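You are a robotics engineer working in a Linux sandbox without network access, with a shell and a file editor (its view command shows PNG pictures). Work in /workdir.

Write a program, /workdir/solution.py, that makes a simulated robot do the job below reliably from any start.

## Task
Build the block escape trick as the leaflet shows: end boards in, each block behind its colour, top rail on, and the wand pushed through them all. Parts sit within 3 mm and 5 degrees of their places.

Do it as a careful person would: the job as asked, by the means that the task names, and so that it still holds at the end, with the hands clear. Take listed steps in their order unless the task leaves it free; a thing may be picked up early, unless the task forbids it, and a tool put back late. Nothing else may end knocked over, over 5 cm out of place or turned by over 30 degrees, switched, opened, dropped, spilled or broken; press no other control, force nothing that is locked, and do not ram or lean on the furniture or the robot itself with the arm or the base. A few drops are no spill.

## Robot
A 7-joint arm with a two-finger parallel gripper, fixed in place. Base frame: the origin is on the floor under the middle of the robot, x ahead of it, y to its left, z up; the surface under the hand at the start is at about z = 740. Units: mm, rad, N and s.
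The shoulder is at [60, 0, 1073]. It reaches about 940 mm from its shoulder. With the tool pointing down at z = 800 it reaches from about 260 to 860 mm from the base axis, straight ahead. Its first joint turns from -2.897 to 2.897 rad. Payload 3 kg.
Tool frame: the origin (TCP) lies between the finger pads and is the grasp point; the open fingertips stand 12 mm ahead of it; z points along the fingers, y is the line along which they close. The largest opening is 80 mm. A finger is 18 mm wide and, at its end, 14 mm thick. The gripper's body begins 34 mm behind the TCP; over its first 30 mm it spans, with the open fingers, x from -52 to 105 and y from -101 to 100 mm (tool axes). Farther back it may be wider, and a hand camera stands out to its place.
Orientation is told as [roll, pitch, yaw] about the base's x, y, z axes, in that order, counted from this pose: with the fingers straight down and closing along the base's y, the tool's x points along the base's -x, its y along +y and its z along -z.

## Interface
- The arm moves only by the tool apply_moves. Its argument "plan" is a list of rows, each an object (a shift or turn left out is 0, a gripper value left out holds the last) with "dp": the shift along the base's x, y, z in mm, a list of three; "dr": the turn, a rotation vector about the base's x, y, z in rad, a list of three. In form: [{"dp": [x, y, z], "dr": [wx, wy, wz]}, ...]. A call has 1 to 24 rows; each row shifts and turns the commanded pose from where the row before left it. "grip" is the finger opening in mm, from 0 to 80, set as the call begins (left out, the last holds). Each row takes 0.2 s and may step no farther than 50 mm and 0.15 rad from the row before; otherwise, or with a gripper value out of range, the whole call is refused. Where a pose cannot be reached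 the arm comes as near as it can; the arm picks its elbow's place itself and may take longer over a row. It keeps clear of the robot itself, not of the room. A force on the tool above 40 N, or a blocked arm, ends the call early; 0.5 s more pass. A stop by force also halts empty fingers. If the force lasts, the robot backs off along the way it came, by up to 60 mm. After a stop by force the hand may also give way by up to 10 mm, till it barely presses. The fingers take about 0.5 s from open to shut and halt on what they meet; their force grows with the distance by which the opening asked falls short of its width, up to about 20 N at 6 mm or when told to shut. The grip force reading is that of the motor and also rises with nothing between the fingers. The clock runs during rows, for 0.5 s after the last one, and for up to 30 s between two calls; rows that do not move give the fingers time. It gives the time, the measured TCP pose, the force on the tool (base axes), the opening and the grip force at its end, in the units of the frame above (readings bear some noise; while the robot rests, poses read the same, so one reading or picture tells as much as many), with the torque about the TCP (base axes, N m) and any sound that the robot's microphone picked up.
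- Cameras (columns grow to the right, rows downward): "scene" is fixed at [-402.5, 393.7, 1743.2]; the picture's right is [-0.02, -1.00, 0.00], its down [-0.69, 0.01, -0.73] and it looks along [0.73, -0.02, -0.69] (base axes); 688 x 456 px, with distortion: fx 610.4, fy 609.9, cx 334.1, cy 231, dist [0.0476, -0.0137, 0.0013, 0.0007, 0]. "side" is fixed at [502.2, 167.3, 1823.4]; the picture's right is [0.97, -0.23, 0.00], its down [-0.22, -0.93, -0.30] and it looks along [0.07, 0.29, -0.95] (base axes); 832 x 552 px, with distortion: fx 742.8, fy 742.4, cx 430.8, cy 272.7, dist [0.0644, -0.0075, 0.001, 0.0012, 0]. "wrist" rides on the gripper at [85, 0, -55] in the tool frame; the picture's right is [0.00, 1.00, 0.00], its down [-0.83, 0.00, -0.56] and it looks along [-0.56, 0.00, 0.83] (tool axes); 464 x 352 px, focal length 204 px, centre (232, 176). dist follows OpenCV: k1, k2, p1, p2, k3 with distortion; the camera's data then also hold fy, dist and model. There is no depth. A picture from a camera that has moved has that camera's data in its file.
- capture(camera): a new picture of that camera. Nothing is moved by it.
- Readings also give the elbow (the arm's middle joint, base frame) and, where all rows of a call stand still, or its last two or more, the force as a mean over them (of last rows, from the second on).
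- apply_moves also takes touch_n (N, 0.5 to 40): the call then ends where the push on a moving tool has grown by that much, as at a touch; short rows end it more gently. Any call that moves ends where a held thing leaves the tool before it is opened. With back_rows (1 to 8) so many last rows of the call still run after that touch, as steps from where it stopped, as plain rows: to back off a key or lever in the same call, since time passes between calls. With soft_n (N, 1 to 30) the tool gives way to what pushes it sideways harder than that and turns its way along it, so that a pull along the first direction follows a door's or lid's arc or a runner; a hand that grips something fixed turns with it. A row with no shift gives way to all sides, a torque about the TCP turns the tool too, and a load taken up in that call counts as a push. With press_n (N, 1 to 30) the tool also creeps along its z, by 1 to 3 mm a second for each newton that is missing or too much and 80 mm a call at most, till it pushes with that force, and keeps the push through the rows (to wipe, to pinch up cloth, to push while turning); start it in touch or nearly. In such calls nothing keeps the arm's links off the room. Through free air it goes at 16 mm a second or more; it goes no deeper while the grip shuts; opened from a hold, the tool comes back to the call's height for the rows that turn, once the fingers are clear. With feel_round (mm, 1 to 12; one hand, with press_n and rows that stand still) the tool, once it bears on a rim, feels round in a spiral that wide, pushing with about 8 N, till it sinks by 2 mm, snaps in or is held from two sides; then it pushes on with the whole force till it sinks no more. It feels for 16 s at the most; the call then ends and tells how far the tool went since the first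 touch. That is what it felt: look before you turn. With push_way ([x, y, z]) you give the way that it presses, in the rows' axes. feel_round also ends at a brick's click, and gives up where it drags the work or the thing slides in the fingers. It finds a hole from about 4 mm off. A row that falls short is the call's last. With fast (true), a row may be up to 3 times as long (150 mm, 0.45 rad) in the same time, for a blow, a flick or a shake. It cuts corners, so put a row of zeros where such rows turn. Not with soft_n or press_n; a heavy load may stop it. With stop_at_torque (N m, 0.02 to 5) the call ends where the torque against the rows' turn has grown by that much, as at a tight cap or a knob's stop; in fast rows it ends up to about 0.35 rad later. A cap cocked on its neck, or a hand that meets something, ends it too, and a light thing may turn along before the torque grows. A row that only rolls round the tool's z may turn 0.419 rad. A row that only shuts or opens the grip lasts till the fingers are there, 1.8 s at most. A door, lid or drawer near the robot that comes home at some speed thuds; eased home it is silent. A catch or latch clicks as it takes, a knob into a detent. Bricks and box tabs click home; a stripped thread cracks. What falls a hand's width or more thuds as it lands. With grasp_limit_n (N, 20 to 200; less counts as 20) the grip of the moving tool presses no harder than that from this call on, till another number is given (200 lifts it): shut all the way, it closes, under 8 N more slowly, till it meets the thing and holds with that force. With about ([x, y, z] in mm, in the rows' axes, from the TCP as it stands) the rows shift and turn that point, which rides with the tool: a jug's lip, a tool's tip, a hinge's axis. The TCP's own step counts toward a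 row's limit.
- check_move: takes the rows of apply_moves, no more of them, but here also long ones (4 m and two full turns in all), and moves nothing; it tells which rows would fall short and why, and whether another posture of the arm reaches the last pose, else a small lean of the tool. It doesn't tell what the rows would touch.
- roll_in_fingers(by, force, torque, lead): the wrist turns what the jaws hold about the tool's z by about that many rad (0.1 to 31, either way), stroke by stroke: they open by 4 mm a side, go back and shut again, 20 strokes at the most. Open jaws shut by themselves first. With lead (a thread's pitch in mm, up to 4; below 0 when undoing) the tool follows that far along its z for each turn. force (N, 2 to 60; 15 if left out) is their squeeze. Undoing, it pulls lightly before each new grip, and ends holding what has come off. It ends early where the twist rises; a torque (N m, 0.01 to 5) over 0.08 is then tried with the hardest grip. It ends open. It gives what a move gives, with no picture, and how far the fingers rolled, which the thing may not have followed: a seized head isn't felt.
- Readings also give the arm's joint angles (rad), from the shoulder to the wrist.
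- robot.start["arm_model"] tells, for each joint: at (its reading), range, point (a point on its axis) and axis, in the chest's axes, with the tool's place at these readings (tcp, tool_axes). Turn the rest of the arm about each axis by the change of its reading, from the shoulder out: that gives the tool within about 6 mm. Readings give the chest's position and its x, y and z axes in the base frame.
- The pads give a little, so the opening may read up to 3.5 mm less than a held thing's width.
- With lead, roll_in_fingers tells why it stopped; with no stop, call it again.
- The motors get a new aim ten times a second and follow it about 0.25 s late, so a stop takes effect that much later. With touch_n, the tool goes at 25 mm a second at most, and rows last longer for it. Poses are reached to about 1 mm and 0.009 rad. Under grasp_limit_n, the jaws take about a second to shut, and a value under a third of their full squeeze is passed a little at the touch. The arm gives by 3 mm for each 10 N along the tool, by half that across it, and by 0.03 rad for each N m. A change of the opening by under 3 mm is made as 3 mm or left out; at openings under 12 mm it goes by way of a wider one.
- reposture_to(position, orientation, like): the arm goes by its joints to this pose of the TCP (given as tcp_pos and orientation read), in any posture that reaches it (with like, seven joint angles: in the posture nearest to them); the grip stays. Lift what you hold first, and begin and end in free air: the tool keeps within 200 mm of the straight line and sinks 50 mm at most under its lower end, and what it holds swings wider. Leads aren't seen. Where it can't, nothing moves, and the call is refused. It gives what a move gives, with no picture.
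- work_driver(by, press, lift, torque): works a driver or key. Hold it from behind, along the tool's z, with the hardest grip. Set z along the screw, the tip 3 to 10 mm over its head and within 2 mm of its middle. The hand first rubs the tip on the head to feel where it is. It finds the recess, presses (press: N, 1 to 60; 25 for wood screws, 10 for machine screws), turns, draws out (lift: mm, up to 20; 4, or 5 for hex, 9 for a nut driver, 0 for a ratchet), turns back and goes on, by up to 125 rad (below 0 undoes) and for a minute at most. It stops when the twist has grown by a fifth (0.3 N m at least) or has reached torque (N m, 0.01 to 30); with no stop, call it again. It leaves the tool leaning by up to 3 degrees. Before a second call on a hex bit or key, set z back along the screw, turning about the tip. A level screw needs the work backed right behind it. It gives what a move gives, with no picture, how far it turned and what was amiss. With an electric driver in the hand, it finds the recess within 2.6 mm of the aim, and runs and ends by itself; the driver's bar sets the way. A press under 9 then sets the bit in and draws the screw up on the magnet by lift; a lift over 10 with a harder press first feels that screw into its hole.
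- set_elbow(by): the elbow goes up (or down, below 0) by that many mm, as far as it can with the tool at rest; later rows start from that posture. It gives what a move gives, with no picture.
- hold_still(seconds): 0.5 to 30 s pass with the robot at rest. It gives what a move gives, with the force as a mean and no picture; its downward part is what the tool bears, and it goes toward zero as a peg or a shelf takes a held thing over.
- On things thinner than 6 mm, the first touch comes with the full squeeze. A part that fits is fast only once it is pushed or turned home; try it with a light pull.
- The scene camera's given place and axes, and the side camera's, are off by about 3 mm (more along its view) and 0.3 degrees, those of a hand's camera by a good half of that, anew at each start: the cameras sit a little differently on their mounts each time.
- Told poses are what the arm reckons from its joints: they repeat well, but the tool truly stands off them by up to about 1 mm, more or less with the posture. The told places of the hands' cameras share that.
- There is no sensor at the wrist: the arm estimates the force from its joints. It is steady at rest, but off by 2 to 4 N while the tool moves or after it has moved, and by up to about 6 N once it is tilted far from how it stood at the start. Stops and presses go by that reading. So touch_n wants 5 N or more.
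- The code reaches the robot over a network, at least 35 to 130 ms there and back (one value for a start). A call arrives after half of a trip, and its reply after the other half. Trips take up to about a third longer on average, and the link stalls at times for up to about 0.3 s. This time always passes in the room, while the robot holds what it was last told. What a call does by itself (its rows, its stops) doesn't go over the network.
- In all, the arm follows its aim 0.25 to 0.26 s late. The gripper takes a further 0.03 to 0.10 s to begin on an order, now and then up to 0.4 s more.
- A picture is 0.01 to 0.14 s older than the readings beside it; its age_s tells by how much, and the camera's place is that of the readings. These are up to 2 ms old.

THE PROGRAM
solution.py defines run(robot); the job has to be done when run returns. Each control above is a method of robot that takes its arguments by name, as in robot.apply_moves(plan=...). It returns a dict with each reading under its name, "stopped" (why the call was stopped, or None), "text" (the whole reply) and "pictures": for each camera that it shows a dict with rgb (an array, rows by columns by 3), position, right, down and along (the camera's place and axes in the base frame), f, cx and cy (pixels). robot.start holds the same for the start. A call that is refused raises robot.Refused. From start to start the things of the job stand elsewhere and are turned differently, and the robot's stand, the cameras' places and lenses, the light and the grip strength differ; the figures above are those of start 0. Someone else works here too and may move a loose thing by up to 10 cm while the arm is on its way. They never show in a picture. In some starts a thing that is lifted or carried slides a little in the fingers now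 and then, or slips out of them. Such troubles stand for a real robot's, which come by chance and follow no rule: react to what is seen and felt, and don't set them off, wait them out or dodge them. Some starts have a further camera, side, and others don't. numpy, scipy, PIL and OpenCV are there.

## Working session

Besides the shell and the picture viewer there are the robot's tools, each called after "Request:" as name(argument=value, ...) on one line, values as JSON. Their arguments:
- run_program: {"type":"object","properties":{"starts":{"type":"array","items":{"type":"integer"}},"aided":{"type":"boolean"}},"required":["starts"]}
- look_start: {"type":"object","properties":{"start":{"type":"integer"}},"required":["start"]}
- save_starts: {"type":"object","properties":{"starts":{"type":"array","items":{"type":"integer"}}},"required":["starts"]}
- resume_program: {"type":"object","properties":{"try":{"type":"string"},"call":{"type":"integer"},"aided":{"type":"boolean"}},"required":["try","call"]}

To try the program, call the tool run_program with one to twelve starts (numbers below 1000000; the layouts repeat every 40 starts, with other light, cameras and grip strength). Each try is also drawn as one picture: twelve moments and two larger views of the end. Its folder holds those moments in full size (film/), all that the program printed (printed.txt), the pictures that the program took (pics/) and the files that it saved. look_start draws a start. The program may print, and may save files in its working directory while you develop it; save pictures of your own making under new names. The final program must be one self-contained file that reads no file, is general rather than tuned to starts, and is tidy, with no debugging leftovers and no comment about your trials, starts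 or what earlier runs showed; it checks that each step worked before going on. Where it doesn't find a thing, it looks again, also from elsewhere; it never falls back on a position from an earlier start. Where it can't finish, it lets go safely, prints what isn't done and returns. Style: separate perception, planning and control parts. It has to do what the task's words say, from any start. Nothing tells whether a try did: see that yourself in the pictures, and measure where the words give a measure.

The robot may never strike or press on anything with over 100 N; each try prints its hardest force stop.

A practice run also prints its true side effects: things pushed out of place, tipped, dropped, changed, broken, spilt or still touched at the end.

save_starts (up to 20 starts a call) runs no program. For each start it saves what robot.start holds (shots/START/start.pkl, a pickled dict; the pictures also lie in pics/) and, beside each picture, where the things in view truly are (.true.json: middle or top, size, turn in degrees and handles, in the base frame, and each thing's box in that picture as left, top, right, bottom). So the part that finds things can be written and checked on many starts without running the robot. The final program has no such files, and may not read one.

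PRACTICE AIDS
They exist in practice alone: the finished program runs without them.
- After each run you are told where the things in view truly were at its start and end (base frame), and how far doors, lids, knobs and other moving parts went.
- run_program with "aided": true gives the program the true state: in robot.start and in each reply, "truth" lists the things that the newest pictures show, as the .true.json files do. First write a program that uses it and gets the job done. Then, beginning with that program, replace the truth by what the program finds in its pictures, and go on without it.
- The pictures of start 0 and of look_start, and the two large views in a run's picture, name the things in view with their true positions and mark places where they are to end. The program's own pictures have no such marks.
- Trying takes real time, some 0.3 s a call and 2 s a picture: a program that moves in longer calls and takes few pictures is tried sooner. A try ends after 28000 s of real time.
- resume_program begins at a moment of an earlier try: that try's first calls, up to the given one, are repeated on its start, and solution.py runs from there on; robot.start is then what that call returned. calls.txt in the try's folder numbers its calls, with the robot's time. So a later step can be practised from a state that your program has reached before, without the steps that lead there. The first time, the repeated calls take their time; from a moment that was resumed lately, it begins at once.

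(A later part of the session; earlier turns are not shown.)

```bash
cd /workdir && wc -l src/*.py && cat src/40_control.py
```

```text
   179 src/10_geometry.py
   247 src/15_shapes.py
   351 src/20_perception.py
   278 src/25_scene.py
   475 src/30_planning.py
   482 src/40_control.py
  2012 total
# ======================================================================================
# Control
# ======================================================================================

TOUCH, GENTLY = 7.0, 2.5
WAND_SLACK = 1.4
NUDGES = 1.5 * np.array([(0, 0), (0, 0), (1, 0), (-1, 0), (0, 1), (0, -1), (1, 1), (-1, -1), (1, -1), (-1, 1)])


class Setback(Exception):
    """A step went wrong in a way that a new look and a new try may mend."""


class Trouble(Exception):
    """The job cannot be finished."""


class Arm:
    """The robot's controls, in terms of poses."""

    def __init__(self, robot):
        self.robot = robot
        self.read(robot.start)
        self.aim = self.pose

    def read(self, reply):
        self.pose = tool_pose(reply['tcp_pos'], *reply['orientation'][::-1])
        self.gap, self.joints = reply['finger_gap'], reply['joint angles']

    def call(self, control, **arguments):
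        """Runs a control that moves, and tells whether it ran to its end."""
        try:
            reply = control(**arguments)
        except self.robot.Refused as refusal:
            raise Setback(f'a move was refused ({refusal})') from refusal
        self.read(reply)
        done = not reply['stopped'] and 'out of reach' not in reply['text']
        if not done:
            self.aim = self.pose
        return done

    def follow(self, poses, step=48.0, **options):
        """Goes through the poses in straight lines, in the robot's whole tenths of a mm; tells whether it got there."""
        rows = []
        for pose in poses:
            move, spin = difference(self.aim, pose)
            count = int(max(np.linalg.norm(move) / step, np.linalg.norm(spin) / 0.145)) + 1
            marks = np.linspace(self.aim[:3, 3], pose[:3, 3], count + 1).round(1)
            rows += [{'dp': dp.tolist(), 'dr': (spin / count).tolist()} for dp in np.diff(marks, axis=0).round(1)]
            self.aim = pose
        return all(self.call(self.robot.apply_moves, plan=rows[k:k + 24], **options) for k in range(0, len(rows), 24))

    def feel(self, pose, step=5.0):
        """Goes slowly towards a pose, and stops at a touch."""
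        return self.follow([pose], step=step, touch_n=TOUCH)

    def feel_round(self, way):
        """Presses lightly that way, and feels round for an opening where the load bears on a rim."""
        self.call(self.robot.apply_moves, plan=[{'dp': [0, 0, 0]}] * 2, press_n=6, feel_round=2, push_way=way.tolist())
        self.aim = self.pose

    def press(self, way):
        """Moves by that shift while it presses lightly downward."""
        self.follow([moved(self.aim, way)], step=4.0, press_n=5, push_way=[0, 0, -1])
        self.aim = self.pose

    def settle(self, goal, back, lever):
        """Takes out the error across the way back, also that of a point as far from the tool as the lever."""
        for _ in range(3):
            move, spin = difference(self.pose, goal)
            move -= back * (move @ back)
            if np.linalg.norm(move) + lever * np.linalg.norm(spin) < 0.8:
                break
            aim = displaced(self.aim, 0.6 * move, 0.6 * spin)
            self.follow([moved(aim, 4 * back), aim])

    def grip(self, gap):
        self.follow([self.aim] * 3, grip=float(gap))

    def holds(self, width):
        return -5.0 < self.gap - width < 3.0

    def raise_elbow(self):
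        if abs(self.joints[2]) > 0.6:
            self.call(self.robot.set_elbow, by=400)

    def picture(self):
        return self.robot.capture(camera='wrist')['pictures']['wrist']


class Builder:
    """Does the job, step by step, and checks each step."""

    def __init__(self, robot):
        start = robot.start
        self.arm, self.scene, self.load = Arm(robot), Scene(), None
        chest = frame(*start['chest axes'], start['chest position'])
        self.planner = Planner(self.scene, Reach(start['arm_model'], chest, self.arm.pose))
        self.heading = heading_of(start['pictures']['scene'])

    # ---------------------------------------------------------------- moving and looking

    def move(self, poses, **options):
        if not self.arm.follow(poses, **options):
            if not self.has_slipped():
                self.planner.failed.append(poses[-1])
            raise Setback('the arm was stopped on its way')

    def travel(self, goal, gap=None):
        path = self.planner.path(self.arm.aim, goal, max(gap or 0, self.arm.gap), self.load)
        if path is None:
            self.planner.failed.append(goal)
            raise Setback('there is no clear way')
        self.move([*path, goal], **({'grip': float(gap)} if gap else {}))

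    def look(self, held=Boxes()):
        if self.load:
            self.load.thing.pose = self.load.pose(self.arm.pose)
        return View(self.arm.picture(), self.arm.pose, self.arm.gap, self.scene.mount, self.scene.cast, held)

    def look_at(self, target, distance, yaws, slant=32 * DEG):
        """Views of a target, with the camera facing about these ways."""
        views = []
        for yaw in yaws:
            pose = self.planner.viewpoint(target, distance, yaw, slant, self.load)
            if pose is not None:
                self.travel(pose)
                views.append(self.look(self.load.solids() if self.load else Boxes()))
        return views

    def has_slipped(self):
        return self.load is not None and not self.arm.holds(self.load.grasp['width'])

    def persist(self, action, *arguments, tries=4):
        """Runs an action till it goes through without a setback."""
        for _ in range(tries):
            try:
                return action(*arguments)
            except Setback as setback:
                reason = setback
                with contextlib.suppress(Setback):
                    self.recover()
        raise Trouble(reason)

    def recover(self):
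        """Notes a load that has slipped out, and brings the hand up into the open."""
        arm = self.arm
        if self.has_slipped():
            self.load.thing.lose(self.load.pose(arm.pose)[:3, 3])
            self.load = None
        elif self.load and self.load.thing.seat:
            self.let_go(self.load.thing.pose)
        if arm.aim[2, 3] < CRUISE - 30:
            arm.feel(moved(arm.aim, (CRUISE - 30 - arm.aim[2, 3]) * Z))
        arm.raise_elbow()

    # ---------------------------------------------------------------- finding the things

    def survey(self):
        """Looks over the table from above, and finds the large things."""
        scene = self.scene
        self.move([moved(self.arm.aim, max(SURVEY_CLEAR - self.arm.aim[2, 3], 0) * Z)])
        views = []
        for sweep in survey_sweeps(self.heading):
            for pose in sweep:
                self.travel(pose)
                views.append(self.look())
            scene.take_overview(views)
            if all([thing.pose is not None or scene.locate(thing, views) for thing in scene.furniture]):
                break
        if scene.plinth.pose is None:
            raise Trouble('the plinth was not found')

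    def calibrate(self):
        """Looks at the plinth from all sides, to learn its place and how the camera sits on the hand."""
        scene = self.scene
        centre = scene.plinth.pose[:3, 3]
        views = self.look_at(centre, 170, outward(centre) + np.array([2, 1, 0, -1]) * QUARTER)
        if not (views and scene.calibrate(views) and scene.read_dots(views)):
            self.hunt(scene.plinth)
            raise Setback('the plinth is not where it was seen')
        for thing in scene.furniture[1:]:
            if thing.pose is not None:
                scene.adopt(thing, [thing.pose], scene.overview + views)

    def find_parts(self):
        scene = self.scene
        for tray, parts in ((scene.wand_tray, scene.parts[-2:]), (scene.block_tray, scene.parts[:-2])):
            centre = (scene.plinth if tray.pose is None else tray).pose[:3, 3]
            sides = outward(centre) + np.array([-45, 45]) * DEG
            views = scene.overview if tray is scene.wand_tray else self.look_at(centre, 230, sides)
            for part in parts:
                part.lose(centre)
                scene.locate(part, views, centre, 60 if tray is scene.wand_tray else 140)
        self.find_lost_parts()

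    def find_lost_parts(self):
        for part in self.scene.parts:
            if part.pose is None:
                self.hunt(part)
                part.seat = self.scene.seat_of(part, part.pose)

    def hunt(self, thing):
        """Looks for a thing round where it was last known to be, then farther and farther off."""
        scene = self.scene
        last = thing.whereabouts if thing.pose is None else thing.pose[:2, 3]
        tiles = sorted(workplace(190), key=lambda tile: np.linalg.norm(tile - last))
        twist = np.clip(polar(self.arm.aim)[3] / DEG - 40, -90, 20)
        for turned, centre in [(0, last), (90, last)] + [(45, tile) for tile in tiles[:14]]:
            sides = outward(centre) + (np.array([0, 80]) + twist + turned) * DEG
            views = self.look_at(np.append(centre, TABLE + 15), 180 + thing.shape.radius, sides)
            scene.refresh([scene.block_tray, scene.wand_tray] + scene.loose(thing, self.load and self.load.thing), views)
            if views and scene.locate(thing, views, centre, leaning=True):
                return
        raise Trouble(f'the {thing.name} was not found')

    def sight_load(self, view):
        if self.has_slipped():
            raise Setback(f'the {self.load.thing.name} slipped out')
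        if self.scene.track_held(self.load.thing, view):
            self.load.grasp['pose'] = inverse(self.load.thing.pose) @ view.tool

    def check(self, parts, views):
        """Notes which of the parts the views show in their places."""
        scene = self.scene
        for part in parts:
            if scene.track(part, views):
                part.seat = scene.seat_of(part, part.pose)
            else:
                part.lose(part.pose[:3, 3])

    def inspect(self, parts):
        """Checks the parts from both sides of the plinth; with the wand in, from beyond its ends."""
        plinth, views = self.scene.plinth, []
        out, skew = (WAND_END, 35 * DEG) if self.scene.wand.seat else (0, 0)
        sides = [(way, yaw_of(plinth.pose) + way * QUARTER + skew) for way in (-1, 1)]
        for way, yaw in sorted(sides, key=lambda side: abs(wrap(side[1] - yaw_of(self.arm.aim @ TOOL_DOWN)))):
            views += self.look_at(carry(plinth.pose, (way * out, 0, BLOCK_Z)), 190 - out / 3, [yaw], slant=45 * DEG)
        if not self.scene.track_plinth(views):
            self.hunt(plinth)
        self.check(parts, views)

    # ---------------------------------------------------------------- taking hold

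    def approach(self, thing, plan):
        """Brings the open hand in front of a grasp that was planned on a look from there; returns that plan."""
        scene = self.scene
        for looks in range(5):
            chosen = plan(thing, self.arm.aim)
            if chosen is None:
                return None
            standoff = thing.pose @ chosen[0]['pose'] @ shift(z=-STANDOFF)
            distance, angle = apart(standoff, self.arm.aim)
            if looks and distance < 20 and angle < 12 * DEG:
                return chosen
            self.travel(standoff, chosen[1])
            view = self.look()
            if thing.seat:
                scene.track_plinth([view])
            if not scene.track(thing, [view]):
                thing.lose(thing.pose[:3, 3])
                raise Setback(f'the {thing.name} is not where it was')
            scene.refresh(scene.loose(thing), [view])
        raise Setback(f'the {thing.name} could not be made out well')

    def seize(self, thing, grasp, gap):
        tool = thing.pose @ grasp['pose']
        standoff = tool @ shift(z=-STANDOFF)
        self.move([standoff, tool @ shift(z=-30)], step=25.0, grip=float(gap))
        self.arm.feel(tool)
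        if apart(self.arm.pose, tool)[0] < 3.0:
            self.arm.grip(0)
            if self.arm.holds(grasp['width']):
                self.load = Load(thing, grasp)
                self.load.allow_for(inverse(tool) @ self.arm.pose)
                return
            self.arm.grip(gap)
        self.planner.failed.append(tool)
        self.arm.follow([standoff], step=15.0)
        raise Setback(f'the {thing.name} could not be gripped')

    def fetch(self, thing, direct):
        """Takes up a part; tells whether there was a grasp for it."""
        chosen = self.approach(thing, lambda part, hand: self.planner.grasp(part, hand, direct))
        if chosen:
            self.seize(thing, *chosen)
            thing.views = []
            raised = moved(self.arm.aim, LIFT * Z)
            self.move([moved(self.arm.aim, 15 * Z)], step=8.0)
            self.move([raised], step=15.0)
        return bool(chosen)

    # ---------------------------------------------------------------- setting down

    def present(self, places):
        """Brings the load in front of one of the places; returns it, and the tool's pose for letting go there."""
        thing, plinth_sought = self.load.thing, False
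        for looks in range(6):
            thing.pose = self.load.pose(self.arm.pose)
            chosen = self.planner.place(self.load, places)
            if chosen is None:
                return None
            place, goal = chosen
            hover = moved(goal, place.back * place.hover)
            distance, angle = apart(hover, self.arm.aim)
            if looks and distance < 15 and angle < 10 * DEG:
                return chosen
            self.travel(hover)
            view = self.look()
            self.sight_load(view)
            if place.anchor and (not self.scene.track_plinth([view]) or place.misses == 3) and not plinth_sought:
                self.hunt(self.scene.plinth)
                plinth_sought = True
        raise Setback(f'the {thing.name} does not keep still in the fingers')

    def insert(self, place, goal):
        """Guides the load into its place, and makes sure that it went all the way."""
        arm, back, thing = self.arm, place.back, self.load.thing
        across = np.cross(back, place.pose[:3, 1]), place.pose[:3, 1]
        goal = moved(goal, np.dot(NUDGES[place.misses % len(NUDGES)], across))
        hover, mouth = moved(goal, back * place.hover), moved(goal, back * (place.entry + 3))

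        def short():
            return (arm.pose - goal)[:3, 3] @ back

        def push():
            arm.feel(moved(arm.aim, -back * (short() + 2.5 * back[2])), step=GENTLY)

        self.move([hover])
        if arm.feel(mouth):
            if place.anchor:
                arm.settle(mouth, back, thing.shape.radius * 0.7)
            push()
        if place.anchor and thing.shape is not WAND:
            for remedy in (push, push, lambda: arm.feel_round(-back)):
                if place.leeway * 0.7 < short() < place.entry + 4 and not self.has_slipped():
                    remedy()
        if self.has_slipped():
            raise Setback(f'the {thing.name} slipped out')
        if short() > place.leeway:
            place.misses += 1
            self.load.misses += 1
            arm.follow([hover], step=12.0)
            raise Setback(f'the {thing.name} did not go in')

    def let_go(self, like):
        """Opens the fingers and backs off; the thing is taken to lie as it was held."""
        load, self.load = self.load, None
        load.thing.pose = load.thing.shape.nearest(load.pose(self.arm.pose), like)
        load.thing.views = []
        self.arm.grip(load.grasp['width'] + RELEASE)
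        self.move([self.arm.aim @ shift(z=-back) for back in (8, 20, 40, STANDOFF)])

    def put_back(self):
        """Takes the load back to where it came from, lowers it till it touches, and lets go."""
        thing, origin = self.load.thing, self.load.origin
        self.travel(moved(origin, LIFT * Z))
        self.arm.feel(origin)
        self.let_go(thing.pose)
        thing.lose(thing.pose[:3, 3])

    def deliver(self, direct):
        """Sets the load in its place or, where that cannot be done with this grasp, on a spare place."""
        scene, thing = self.scene, self.load.thing
        chosen = self.present(thing.places) if direct and self.load.misses < 4 else None
        if chosen is None:
            spare = self.planner.spare_place(thing, self.load.grasp[None], 0)
            chosen = spare and self.present([spare[0]])
        if chosen is None:
            self.put_back()
            raise Setback(f'there is nowhere to set the {thing.name} down')
        place = chosen[0]
        self.insert(*chosen)
        self.let_go(place.pose)
        if place.anchor:
            thing.seat, thing.pose = place, scene.in_holes(scene.wand_offset()) if thing is scene.wand else place.pose
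            views = [self.look()]
            scene.track_plinth(views)
            self.check([thing], views)
        else:
            Ground().settle(thing.shape, thing.pose[None])

    def drag(self, part, tool, way):
        """Draws a part along with the shut fingers pressed lightly on its top."""
        self.travel(moved(tool, STANDOFF * Z))
        self.arm.grip(0)
        depth = part.shape.solids.at(part.pose).corners()[:, 2].max() - part.pose[2, 3]
        part.lose(part.pose[:3, 3] + way)
        self.move([moved(tool, 15 * Z)], step=15.0)
        if not self.arm.feel(moved(tool, -(depth + 2) * Z), step=GENTLY):
            self.arm.press(way)
        self.move([moved(self.arm.aim, STANDOFF * Z)], step=20.0)

    def push_wand(self):
        """Takes the wand by its free end and pushes it farther in."""
        scene, wand = self.scene, self.scene.wand
        chosen = self.approach(wand, self.planner.stroke)
        if chosen is None:
            wand.lose(wand.pose[:3, 3])
            raise Setback('there is no way to take hold of the wand')
        grasp, gap, way = chosen
        self.seize(wand, grasp, gap)
        level = WAND.nearest(scene.in_holes(scene.wand_offset()), wand.pose) @ grasp['pose']
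        self.arm.feel(level)
        self.arm.feel(moved(level, way), step=GENTLY)
        self.let_go(wand.pose)
        wand.pose = scene.in_holes(scene.wand_offset())

    # ---------------------------------------------------------------- the steps of the job

    def is_done(self, part):
        return part.seat is not None and (part is not self.scene.wand or abs(self.scene.wand_offset()) < WAND_SLACK)

    def make_room(self, thing):
        """Sets aside a part that is in the thing's way or, where none can be gripped, draws one aside."""
        other = self.planner.hindrance(thing, self.arm.aim)
        if other and self.fetch(other, direct=False):
            return self.deliver(direct=False)
        chosen = self.planner.drag(thing, self.arm.aim)
        if chosen is None:
            thing.lose(thing.pose[:3, 3])
            raise Setback(f'there is no way to take hold of the {thing.name}')
        return self.drag(*chosen)

    def carry_on(self, thing):
        """Takes a part one move nearer to its place."""
        if self.load or self.fetch(thing, direct=True):
            self.deliver(direct=self.load.thing is thing)
        else:
            self.make_room(thing)

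    def install(self, thing):
        for _ in range(12):
            self.find_lost_parts()
            if self.is_done(thing):
                return
            if thing.seat:
                self.push_wand()
            else:
                self.carry_on(thing)
        raise Trouble(f'the {thing.name} could not be brought to its place')

    def assemble(self, steps, inspected):
        """Does the steps in their order, till a look from the sides shows the inspected parts in their places."""
        for _ in range(4):
            for step in steps:
                while waiting := [part for part in step if not self.is_done(part)]:
                    easy = (p for p in waiting if p.pose is not None and self.planner.grasp(p, self.arm.aim, indirect=False))
                    self.persist(self.install, next(easy, waiting[0]) if len(waiting) > 1 else waiting[0], tries=16)
            self.persist(self.inspect, inspected)
            if all(map(self.is_done, inspected)):
                return
        raise Trouble('the parts do not stay in their places')

    def build(self):
        scene = self.scene
        self.persist(self.survey)
        self.persist(self.calibrate)
        self.persist(self.find_parts)
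        steps = assign_places(scene)
        self.assemble(steps[:-2], scene.parts[:-2])
        self.assemble(steps, scene.parts[-2:])

    def give_up(self):
        """Sets down what the hand holds, where it came from or else right below, and lifts the hand clear."""
        with contextlib.suppress(Trouble):
            self.persist(lambda: self.load and self.put_back(), tries=2)
        with contextlib.suppress(Setback):
            if self.load:
                self.arm.feel(moved(self.arm.aim, (TABLE + 12 - self.arm.aim[2, 3]) * Z))
                self.let_go(self.load.thing.pose)
            self.recover()


def run(robot):
    builder = Builder(robot)
    try:
        builder.build()
    except Trouble as trouble:
        builder.give_up()
        missing = [part.name for part in builder.scene.parts if not builder.is_done(part)]
        print(f'Not finished: {trouble}. Not in place: {", ".join(missing) or "none that is known"}.')
```

```bash
cd /workdir && cat src/30_planning.py
```

```text
# ======================================================================================
# Planning
# ======================================================================================

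SHOULDER = np.array([60.0, 0.0])
COLUMN = (Boxes.rod(TABLE, 930, 82) + Boxes.rod(930, 1250, 135)).at(shift(*SHOULDER) @ turn(-Y * QUARTER))
ROOM = COLUMN + Boxes.spanning((-1500, 1500, -1500, 1500, TABLE - 100, TABLE), (-400, 60, -100, 100, TABLE, 1250))
STANDOFF, LIFT, RELEASE = 70.0, 45.0, 9.0
CRUISE, SURVEY_CLEAR = TABLE + 125, TABLE + 335
MOST_LEAN = 57 * DEG
HANDY = 530.0  # the distance from the shoulder at which the hand is freest


def polar(poses):
    """Poses of the tool as radius, azimuth, height, yaw against the azimuth, pitch and roll."""
    out = poses[..., :2, 3] - SHOULDER
    azimuth = np.arctan2(out[..., 1], out[..., 0])
    axes = poses @ TOOL_DOWN
    twist = wrap(np.arctan2(axes[..., 1, 0], axes[..., 0, 0]) - azimuth - 45 * DEG) + 45 * DEG
    pitch, roll = -np.arcsin(np.clip(axes[..., 2, 0], -1, 1)), np.arctan2(axes[..., 2, 1], axes[..., 2, 2])
    return np.stack([np.linalg.norm(out, axis=-1), azimuth, poses[..., 2, 3], twist, pitch, roll], -1)


def from_polar(rows):
    return np.array([tool_pose([*(SHOULDER + radius * np.array([np.cos(azimuth), np.sin(azimuth)])), z],
                               azimuth + twist, pitch, roll) for radius, azimuth, z, twist, pitch, roll in rows])


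def moved(poses, offsets):
    result = np.array(poses)
    result[..., :3, 3] += offsets
    return result


def lean(tools):
    return np.arccos(np.clip(-tools[..., 2, 2], -1, 1))


def effort(starts, goals):
    """A small cost of going from poses to others, by which a plan that is under way is kept."""
    change = np.abs(polar(goals) - polar(starts))
    return 0.1 * change[..., 3] + 0.5 * (change @ (1, 600, 1, 100, 100, 100) > 25)


def outward(point):
    """The azimuth of a point as seen from the shoulder."""
    return np.arctan2(*(point[:2] - SHOULDER)[::-1])


def heading_of(picture):
    """The azimuth of the place on the table that a fixed camera looks at."""
    eye, along = np.array(picture['position']), np.array(picture['along'])
    return np.arctan2(*(eye + along * (TABLE - eye[2]) / along[2])[1::-1])


def survey_sweeps(heading):
    """Poses from which the camera looks straight down from high up: a first sweep, and two for a second look."""
    def pose(azimuth, radius):
        azimuth = heading + azimuth * DEG
        tool = tool_pose((0, 0, 0), azimuth + QUARTER, CAMERA_TILT)
        return moved(tool, (radius * np.cos(azimuth), radius * np.sin(azimuth), 1170) - (tool @ CAMERA_MOUNT)[:3, 3])

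    return [[pose(azimuth, radius) for azimuth in azimuths]
            for radius, azimuths in ((650, (-32, -5, 22, 48)), (560, (62, 35, 8, -19)), (690, (-50, -20, 10, 40)))]


class Reach:
    """The arm's kinematics, with its elbow up."""

    def __init__(self, model, chest, home):
        self.points, self.axes = carry(chest, model['point']), unit(np.array(model['axis']) @ chest[:3, :3].T)
        self.home, self.at = home, np.array(model['at'])
        self.low, self.high = np.array(model['range']).T
        self.low[3], self.high[3], self.low[5] = 0.72, 3.0, 0.1

    def forward(self, angles):
        poses = np.tile(np.eye(4), (len(angles), 1, 1))
        axes, points = [], []
        for axis, point, change in zip(self.axes, self.points, (angles - self.at).T):
            axes.append(poses[:, :3, :3] @ axis)
            points.append(poses[:, :3, :3] @ point + poses[:, :3, 3])
            link = np.tile(np.eye(4), (len(angles), 1, 1))
            link[:, :3, :3] = Rotation.from_rotvec(np.outer(change, axis)).as_matrix()
            link[:, :3, 3] = point - link[:, :3, :3] @ point
            poses = poses @ link
        poses = poses @ self.home
        return poses, np.concatenate([np.cross(axes, poses[:, :3, 3] - points) / 300, axes], 2).transpose(1, 2, 0)

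    def margin(self, goals):
        """How far the joints stay from their limits at these poses; below 0 where one is out of reach."""
        change = polar(goals) - polar(self.home)
        angles = np.tile([self.at[0], 0.3, 0, 1.9, 0, 0.9, self.at[6]], (len(goals), 1))
        angles[:, 0] += change[:, 1]
        angles[:, 6] -= change[:, 3]
        left = np.arange(len(goals))
        for _ in range(14):
            poses, jacobian = self.forward(angles[left])
            jacobian[:, :, 2] = 0
            turns = Rotation.from_matrix(goals[left, :3, :3] @ poses[:, :3, :3].transpose(0, 2, 1)).as_rotvec()
            miss = np.hstack([(goals[left] - poses)[:, :3, 3] / 300, turns])
            across = jacobian.transpose(0, 2, 1)
            step = (across @ np.linalg.solve(jacobian @ across + 1e-3 * np.eye(6), miss[..., None]))[..., 0]
            angles[left] += step / np.maximum(1, 2 * np.abs(step).max(1, keepdims=True))
            angles[:, 3] = np.maximum(angles[:, 3], 0.6)
            left = left[np.linalg.norm(miss, axis=1) >= 0.005]
            if not len(left):
                break
        margin = np.minimum(angles - self.low, self.high - angles).min(1)
        margin[left] = -1.0
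        return margin


GRASP = np.dtype([('pose', 'f8', (4, 4)), ('width', 'f8'), ('cost', 'f8')])


def both_ways(*amounts):
    return sorted({way * amount for amount in amounts for way in (-1, 1)})


def pinches(axis, width, point, depths, cost=0.0, pitches=(0, 10, 20, 35, 45)):
    """Poses of the tool in a part's frame that close along an axis; depths tell how far the TCP stays back."""
    square = np.roll(axis, 1)
    angles = sorted({(quarter + pitch) % 360 for quarter in (0, 90, 180, 270) for pitch in both_ways(*pitches)})
    found = []
    for angle, way, (depth, extra) in itertools.product(angles, (-1, 1), depths.items()):
        ahead = turn(axis * angle * DEG)[:3, :3] @ square
        found.append((frame(np.cross(way * axis, ahead), way * axis, ahead, point) @ shift(z=-depth), width, cost + extra))
    return np.array(found, GRASP)


def rolled(grasps, roll):
    """The grasps, turned about the part's length by so many degrees."""
    grasps = grasps.copy()
    grasps['pose'] = turn(X * roll * DEG) @ grasps['pose']
    return grasps


def clear_of(shape, grasps):
    grasps = np.concatenate(grasps)
    return grasps[HAND_BODY.clearance(grasps['pose'], shape.solids) > 5]


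def block_grasps(shape):
    depths = {6: 0.0, 9: 0.6, 3: 0.6}
    return clear_of(shape, [pinches(axis, CUBE, 0 * X, depths, cost) for axis, cost in ((X, 1.5), (Y, 0), (Z, 0))])


def board_grasps():
    return clear_of(BOARD, [pinches(X, 12, 7 * Z, {2: 0.0, 6: 0.5}), pinches(Y, 44, 3 * Z, {3: 1.0, 8: 1.3, 13: 2.0})])


def rail_grasps():
    """The rail is best held near its middle, with the camera over a mortise; a grasp across its edges adds reach."""
    groups = []
    for x, roll in itertools.product(both_ways(0, 30, 50, 64, 108, 120), both_ways(0, 4, 8, 11, 13, 15)):
        depths = {4: 0.0, 6.5: 0.5} if not roll else {5: 0.0, 8: 0.8}
        group = pinches(Y, 38 + 0.15 * abs(roll), x * X, depths, 0.4 * abs(roll) + 2 * bool(roll), (0, 10, 20, 30))
        towards = x * np.sign(group['pose'][:, 0, 0])
        group['cost'] += (abs(x) / 66) ** 3 + 1.5 * (towards < 45)
        groups.append(rolled(group[np.abs(group['pose'][:, 2, 2]) > 0.75], roll))
    return clear_of(RAIL, groups)


def wand_grasps(offsets, rolls, depths, price):
    groups = [pinches(Y, 12, x * X, depths, price * x ** 2, (0, 10, 20, 30)) for x in both_ways(*offsets)]
    return clear_of(WAND, [rolled(group[group['pose'][:, 2, 2] < -0.8], roll) for group in groups for roll in rolls])


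GRASPS = {BOARD: board_grasps(), RAIL: rail_grasps(), **{shape: block_grasps(shape) for shape in BLOCKS.values()},
          WAND: wand_grasps((5, 30, 60, 110), both_ways(0, 10, 20, 30), {4: 0.0, 7.5: 1.0}, 80 ** -2)}
PUSHING_GRASPS = wand_grasps((30, 60, 90, 115, 130, 139, 143, 146), both_ways(0, 5, 10, 20), {4: 0.0, 7.5: 0.6}, 0)


class Load:
    """A thing in the hand, the grasp that holds it, and the pose of the tool that took it up."""

    def __init__(self, thing, grasp):
        self.thing, self.grasp = thing, grasp.copy()
        self.origin, self.misses = thing.pose @ grasp['pose'], 0

    def allow_for(self, error):
        """Takes in that part of the tool's error in grasping which the closing fingers do not take out."""
        move, spin = difference(np.eye(4), error)
        self.grasp['pose'] = self.grasp['pose'] @ shift(move[0], 0, move[2]) @ turn(Y * spin[1])

    def pose(self, tool):
        return tool @ inverse(self.grasp['pose'])

    def solids(self):
        return self.thing.shape.solids.at(self.pose(np.eye(4)))


def body(gap, load):
    """The hand and what it holds, in the tool frame."""
    hand = HAND_BODY + fingers(gap)
    return hand + load.solids() if load else hand


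class Place:
    """Where a part is to be let go: a pose in the frame of an anchor, or of the base without one.

    The part comes in straight from hover mm back, and is between the walls that take it for the last entry mm.
    It may stop short by the leeway.
    """

    def __init__(self, anchor, local, hover, entry, leeway=2.2, back=Z, cost=0.0):
        self.anchor, self.local, self.local_back = anchor, local, back
        self.hover, self.entry, self.leeway, self.cost, self.misses = hover, entry, leeway, cost, 0

    @property
    def pose(self):
        return self.anchor.pose @ self.local if self.anchor else self.local

    @property
    def back(self):
        return self.anchor.pose[:3, :3] @ self.local_back if self.anchor else self.local_back


def assign_places(scene):
    """Gives each part its places on the plinth, and returns the parts in the leaflet's steps."""
    plinth = scene.plinth
    slots = [Place(plinth, shift(way * SLOT_X, 0, BOARD_Z), hover=45, entry=12) for way in (-1, 1)]
    for board in scene.boards:
        board.places = slots
    for x, colour in zip(POCKET_X, scene.dots):
        scene.blocks[colour].places = [Place(plinth, shift(x, 0, BLOCK_Z), hover=48, entry=5)]
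    scene.rail.places = [Place(plinth, shift(z=RAIL_Z), hover=28, entry=13.5)]
    scene.wand.places = [Place(plinth, shift(way * out, 0, BLOCK_Z), hover=SLOT_X + 28 + WAND_END - out,
                               entry=SLOT_X + 6 + WAND_END - out, leeway=30, back=way * X, cost=out / 40 - 0.5 * way)
                         for way in (-1, 1) for out in (93, 123, 153, 183)]
    blocks = list(scene.blocks.values())
    return [scene.boards, blocks[:3], blocks[3:], [scene.rail], [scene.wand]]


class Planner:
    def __init__(self, scene, reach):
        self.scene, self.reach = scene, reach
        self.failed = []

    def obstacles(self, *without):
        """The room and the things in it; those that are only roughly known are taken as larger."""
        rough = (self.scene.basket, self.scene.leaflet)
        bulky = sum((t.shape.solids.at(t.pose).grown(5) for t in rough if t.pose is not None), ROOM)
        return bulky + self.scene.solids(*rough, *without)

    def failures(self, poses):
        """How often the hand has failed to get to each of these poses."""
        return sum((np.abs((poses - pose) * (60, 60, 60, 1)).max((-1, -2)) < 8 for pose in self.failed), np.zeros(poses.shape[:-2]))

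    def strain(self, stops, widths, wider, obstacles):
        """How awkward each row of tool poses is, with the fingers wider by each of some amounts; infinite if it cannot be."""
        base = 2.5 * lean(stops[:, 0]) + 3 * lean(stops[:, 0]) ** 2 + 2.0 * self.failures(stops).max(1)
        cost = np.tile(base, (len(wider), 1))

        def charge(rows, chosen, measure, least, ample, price):
            chosen = chosen & np.isfinite(rows).any(0)
            if chosen.any():
                room = measure(stops[chosen].reshape(-1, 4, 4)).reshape(-1, stops.shape[1]).min(1)
                lack = np.maximum(ample - room, 0) / (ample - least)
                rows[:, chosen] += np.where(room < least, np.inf, price * (lack + 2 * lack ** 4))

        for (k, extra), width in itertools.product(enumerate(wider), np.unique(widths)):
            charge(cost[k:k + 1], widths == width, lambda poses: fingers(width, extra).clearance(poses, obstacles, 4.0), 0, 4, 1.2)
        charge(cost, True, lambda poses: HAND_BODY.clearance(poses, obstacles, 10.0), 1, 10, 1.2)
        charge(cost, True, self.reach.margin, 0, 0.15, 0.6)
        return cost

    def picking(self, thing, pose, grasps):
        """The cost of each grasp on a thing that lies at a pose, and the best opening for it."""
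        tools, wider = pose @ grasps['pose'], np.array([14, 9, 6])
        stops = np.stack([tools @ shift(z=-back) for back in (0, 25, STANDOFF)] + [moved(tools, LIFT * Z)], 1)
        costs = self.strain(stops, grasps['width'], wider, self.obstacles(thing)) + 0.1 * (14 - wider[:, None])
        return costs.min(0) + grasps['cost'], grasps['width'] + wider[costs.argmin(0)]

    def is_free(self, thing, place):
        scene, solids = self.scene, thing.shape.solids
        return (all(part.seat is not place for part in scene.seated())
                and solids.clearance(place.pose, scene.solids(thing, *scene.seated(), *scene.furniture))[0] > 0
                and solids.clearance(moved(place.pose, place.back * place.hover), self.obstacles(thing))[0] > 3)

    def placing(self, thing, places, grasps, grace=0.0):
        """For each grasp: the least cost of letting the thing go at one of the places, which, and the tool's pose."""
        obstacles, symmetries = self.obstacles(thing).grown(-grace), np.array(thing.shape.symmetries)
        best, which, goals = np.full(len(grasps), np.inf), np.zeros(len(grasps), int), np.zeros((len(grasps), 4, 4))
        for index, place in enumerate(places):
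            tools = place.pose @ symmetries[:, None] @ grasps['pose']
            way, grasp = np.nonzero(lean(tools) < (33 * DEG if thing.shape is WAND else MOST_LEAN))
            if not len(way) or not self.is_free(thing, place):
                continue
            tools = tools[way, grasp]
            hovers = moved(tools, place.back * place.hover)
            stops = np.stack([tools, (tools + hovers) / 2, hovers, moved(hovers, LIFT * Z), tools @ shift(z=-STANDOFF)], 1)
            cost = (self.strain(stops, grasps['width'][grasp], [RELEASE], obstacles)[0] + place.cost
                    + effort(thing.pose @ grasps['pose'][grasp], hovers))
            for k in np.nonzero(np.isfinite(cost))[0]:
                if cost[k] < best[grasp[k]]:
                    best[grasp[k]], which[grasp[k]], goals[grasp[k]] = cost[k], index, tools[k]
        return best, which, goals

    def good_grasps(self, thing, pose, grasps, hand):
        """Those of the grasps that can be made on the thing at a pose, the easiest first, with costs and openings."""
        grasps = grasps[lean(pose @ grasps['pose']) < MOST_LEAN]
        cost, gaps = self.picking(thing, pose, grasps)
        cost += effort(hand, pose @ grasps['pose'] @ shift(z=-STANDOFF))
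        order = np.argsort(cost)[:min(np.isfinite(cost).sum(), 240)]
        return grasps[order], cost[order], gaps[order]

    def grasp(self, thing, hand, direct=True, indirect=True):
        """The grasp and the opening by which to take a part to its place or, failing that, to a spare place."""
        grasps, cost, gaps = self.good_grasps(thing, thing.pose, GRASPS[thing.shape], hand)
        if direct and len(grasps):
            total = cost + self.placing(thing, thing.places, grasps)[0]
            if np.isfinite(total.min()):
                return grasps[total.argmin()], gaps[total.argmin()]
        spare = self.spare_place(thing, grasps, cost) if indirect and len(grasps) else None
        return spare and (grasps[spare[1]], gaps[spare[1]])

    @contextlib.contextmanager
    def supposing(self, changes):
        """Lets some parts be at other poses, or at none, for a while."""
        before = {part: part.pose for part in changes}
        for part, pose in changes.items():
            part.pose = pose
        yield
        for part, pose in before.items():
            part.pose = pose

    def around(self, thing, reach):
        """The loose parts within that distance of the thing or of its places, the nearest first."""
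        solids = sum((thing.shape.solids.at(spot.pose) for spot in [thing, *thing.places]), Boxes())
        gaps = {part: part.shape.solids.clearance(part.pose, solids, reach)[0] for part in self.scene.loose()}
        return sorted((part for part in gaps if gaps[part] < reach), key=gaps.get)

    def hindrance(self, thing, hand):
        """A loose part that can be moved and that, alone or together with others, keeps the thing from its place."""
        def frees(group):
            with self.supposing(dict.fromkeys(group)):
                return self.grasp(thing, hand)

        parts = [part for part in self.around(thing, 110.0) if part is not thing]
        parts = [part for part in parts if self.grasp(part, hand, direct=False)] if frees(parts) else []
        groups = [[part] for part in parts] + [parts[:count] for count in range(2, len(parts) + 1)]
        return next((group[-1] for group in groups if frees(group)), None)

    def drags(self, part, hand):
        """Ways to draw a low part along with the shut fingers on its top, as (cost, part, pose of the tool, shift)."""
        solids, others, found = part.shape.solids, self.obstacles(part), []
        heights = solids.at(part.pose).corners()[:, 2]
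        top = np.append(part.pose[:2, 3], heights.max())
        tools = np.array([tool_pose(top, yaw * DEG, pitch * DEG) @ shift(9 * np.sign(pitch), 0, -12)
                          for yaw in range(0, 360, 10) for pitch in both_ways(0, 15, 35)])
        for angle, length in itertools.product(yaw_of(part.pose) + np.arange(16) * np.pi / 8, (20, 35)):
            way = length * np.array([np.cos(angle), np.sin(angle), 0])
            room = solids.clearance([moved(part.pose, share * way + 3 * Z) for share in (0.3, 0.6, 1)], others, 3.0)
            if room.min() > -1 and np.ptp(heights) < 1.4 * CUBE:
                stops = np.stack([moved(tools, step + rise * Z) for step in (0 * way, way) for rise in (0, STANDOFF)], 1)
                cost = self.strain(stops, np.zeros(len(tools)), [0], others)[0] + effort(hand, tools)
                remote = abs(np.linalg.norm((top + way)[:2] - SHOULDER) - HANDY) / 40
                found.append((cost.min() + remote - 0.3 * room[-1] - length / 20, part, tools[cost.argmin()], way))
        return [drag for drag in found if np.isfinite(drag[0])]

    def drag(self, thing, hand):
        """A way to draw the thing, or a part next to it, aside; if possible so that the thing can then be gripped."""
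        rated = [drag for part in self.around(thing, 30.0) for drag in self.drags(part, hand)]
        drags = [drag[1:] for drag in sorted(rated, key=lambda drag: drag[0])]
        for part, tool, way in drags:
            with self.supposing({part: moved(part.pose, way)}):
                if len(self.good_grasps(thing, thing.pose, GRASPS[thing.shape], hand)[0]):
                    return part, tool, way
        return min(drags, key=lambda drag: drag[0] is not thing, default=None)

    def spare_poses(self, thing):
        """Ways to set a thing down on bare table, those that are near and have room first."""
        shape, places = thing.shape, workplace(45)
        places = places[np.abs(np.linalg.norm(places - SHOULDER, axis=1) - HANDY) < 150]
        poses = resting_poses(shape, places[self.scene.bare_table(places, 50)], shape.radius / 4, shape.rests)
        ends = poses[:, None, :2, 3] + shape.solids.corners()[[0, 7]] @ poses[:, :2, :3].transpose(0, 2, 1)
        poses = poses[self.scene.bare_table(ends.reshape(-1, 2), 25).reshape(-1, 2).all(1)]
        room = shape.solids.clearance(poses, self.scene.solids(thing), 60.0)
        cost = np.linalg.norm(poses[:, :2, 3] - thing.pose[:2, 3], axis=1) - 6 * room
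        return poses[[k for k in np.argsort(cost) if room[k] > 25]]

    def spare_place(self, thing, grasps, costs):
        """A place on the table from which the part can go on to its own, or else be set upright first."""
        poses, onward = self.spare_poses(thing)[:150], GRASPS[thing.shape]
        direct = self.placing(thing, thing.places, onward)[0]
        if not np.isfinite(direct).any():
            return None
        standing = [Place(None, pose, hover=LIFT, entry=0) for pose in poses[poses[:, 2, 2] > 0.9][:16]]
        return (self.stopover(thing, poses, grasps, costs, direct)
                or self.stopover(thing, poses, grasps, costs, self.placing(thing, standing, onward)[0]))

    def stopover(self, thing, poses, grasps, costs, onward_costs):
        """The best place, near one of the poses, for changing a grasp for an onward one, and which grasp that is."""
        onward, found = GRASPS[thing.shape].copy(), []
        onward['cost'] += onward_costs
        onward = onward[np.argsort(onward['cost'])[:np.isfinite(onward['cost']).sum()]]
        for pose in poses:
            usable = onward[lean(pose @ onward['pose']) < MOST_LEAN][:60]
            later = self.picking(thing, pose, usable)[0].min(initial=np.inf)
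            if np.isfinite(later):
                places = [Place(None, moved(pose, rise * Z), hover=LIFT, entry=0, leeway=8, cost=rise) for rise in (0, 5, 12)]
                cost, which, _ = self.placing(thing, places, grasps)
                best = (costs + cost).argmin()
                found += [((costs + cost)[best] + later, places[which[best]], best)] if np.isfinite(cost[best]) else []
            if len(found) == 8:
                break
        return min(found, key=lambda f: f[0])[1:] if found else None

    def place(self, load, places):
        """At which of the places to let go of the load, and the tool's pose there; at need the fingers may graze."""
        for grace in (0.0, 1.0):
            cost, which, goals = self.placing(load.thing, places, load.grasp[None], grace)
            if np.isfinite(cost[0]):
                return places[which[0]], goals[0]
        return None

    def stroke(self, wand, hand):
        """For the wand that is part way in: a grasp on its free end, the opening, and the shift to push it by."""
        way_home = -self.scene.wand_offset() * self.scene.plinth.pose[:3, 0]
        grasps, cost, gaps = self.good_grasps(wand, wand.pose, PUSHING_GRASPS, hand)
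        options = []
        for share in np.linspace(1, 0.2, 5) if len(grasps) else ():
            tools = moved(wand.pose @ grasps['pose'], share * way_home)
            stops = np.stack([tools, moved(tools, -share * way_home / 2), tools @ shift(z=-STANDOFF)], 1)
            total = cost + self.strain(stops, grasps['width'], [RELEASE], self.obstacles(wand))[0]
            total += np.sqrt(1 - share) * (8 + 30 / np.linalg.norm(share * way_home))
            options += [(total.min(), total.argmin(), share)] if np.isfinite(total.min()) else []
        if not options:
            return None
        _, best, share = min(options)
        return grasps[best], gaps[best], share * way_home

    def viewpoint(self, target, distance, yaw, slant, load):
        """A pose from which the camera sees the target well, about from that distance, side and slant."""
        options = np.array(list(itertools.product(np.arange(-170, 181, 10) * DEG, (-22, -10, 0, 12, 25), (1, 1.3, 1.7, 2.3))))
        towards = unit(np.array([-np.sin(25 * DEG), 0.5 if load else 0.0, np.cos(25 * DEG)]))
        tools = np.array([tool_pose(target, yaw + side, pitch * DEG)
                          @ shift(*(-CAMERA_MOUNT[:3, 3] - towards * distance * scale)) for side, pitch, scale in options])
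        cost = np.abs(options[:, 0]) + 2 * np.abs((25 - options[:, 1]) * DEG - slant) + 2 * options[:, 2]
        cost += 2 * self.failures(tools)
        obstacles = self.obstacles(load and load.thing)
        tall = self.scene.solids(*self.scene.parts, self.scene.plinth, self.scene.block_tray, self.scene.wand_tray)
        cost += 3 * tall.hide((tools @ CAMERA_MOUNT)[:, :3, 3], np.asarray(target, float))
        fine = (body(MAX_GAP, load).clearance(tools, obstacles) > 20) & (self.reach.margin(tools) > 0.08)
        fine &= tools[:, 2, 3] > CRUISE - 25
        return tools[fine][cost[fine].argmin()] if fine.any() else None

    def path(self, start, goal, gap, load):
        """Poses that lead from one to another, over and round the things between, or None."""
        a, b = polar(start), polar(goal)
        routes = [[a, b]] if apart(start, goal)[0] < 60 or min(a[2], b[2]) > CRUISE else []
        for rise, radii, steep in itertools.product((-30, 0, 40, 90, 160), ((0, 999), (400, 640), (400, 500)), (0, 70)):
            top = max(a[2], b[2], CRUISE + rise) + max(rise, 0) / 2
            out, back = ([end, [*end[:2], min(end[2] + steep, top), *end[3:]], [np.clip(end[0], *radii), end[1], top, *end[3:]]]
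                         for end in (a, b))
            routes.append(out + back[::-1])
        obstacles, hand = self.obstacles(load and load.thing), body(gap, load)
        least = min(6, hand.clearance([start, goal], obstacles).min() - 1)
        rated = []
        for route in routes:
            rows = [a]
            for p, q in zip(np.array(route), np.array(route[1:])):
                run = np.linalg.norm((q - p)[:3] * (1, max(p[0], q[0]), 1))
                spin = np.linalg.norm([(q - p)[1] + (q - p)[3], *(q - p)[4:]])
                rows += list(np.linspace(p, q, int(np.ceil(max(run / 36, spin / 0.13))) + 1)[1:])
            poses = from_polar(rows + [b] * (len(rows) == 1))
            room = hand.clearance(poses, obstacles, 28.0)
            if room.min() > least:
                low = np.maximum(CRUISE - poses[:, 2, 3], 0) / 30
                rated.append((len(poses) + low.sum() + 6 * (((28 - room) / 14) ** 2).sum(), poses))
        for _, poses in sorted(rated, key=lambda r: r[0]):
            if len(poses) < 3 or self.reach.margin(poses[1:-1]).min() > -0.02:
                return poses[1:]
        return None
```

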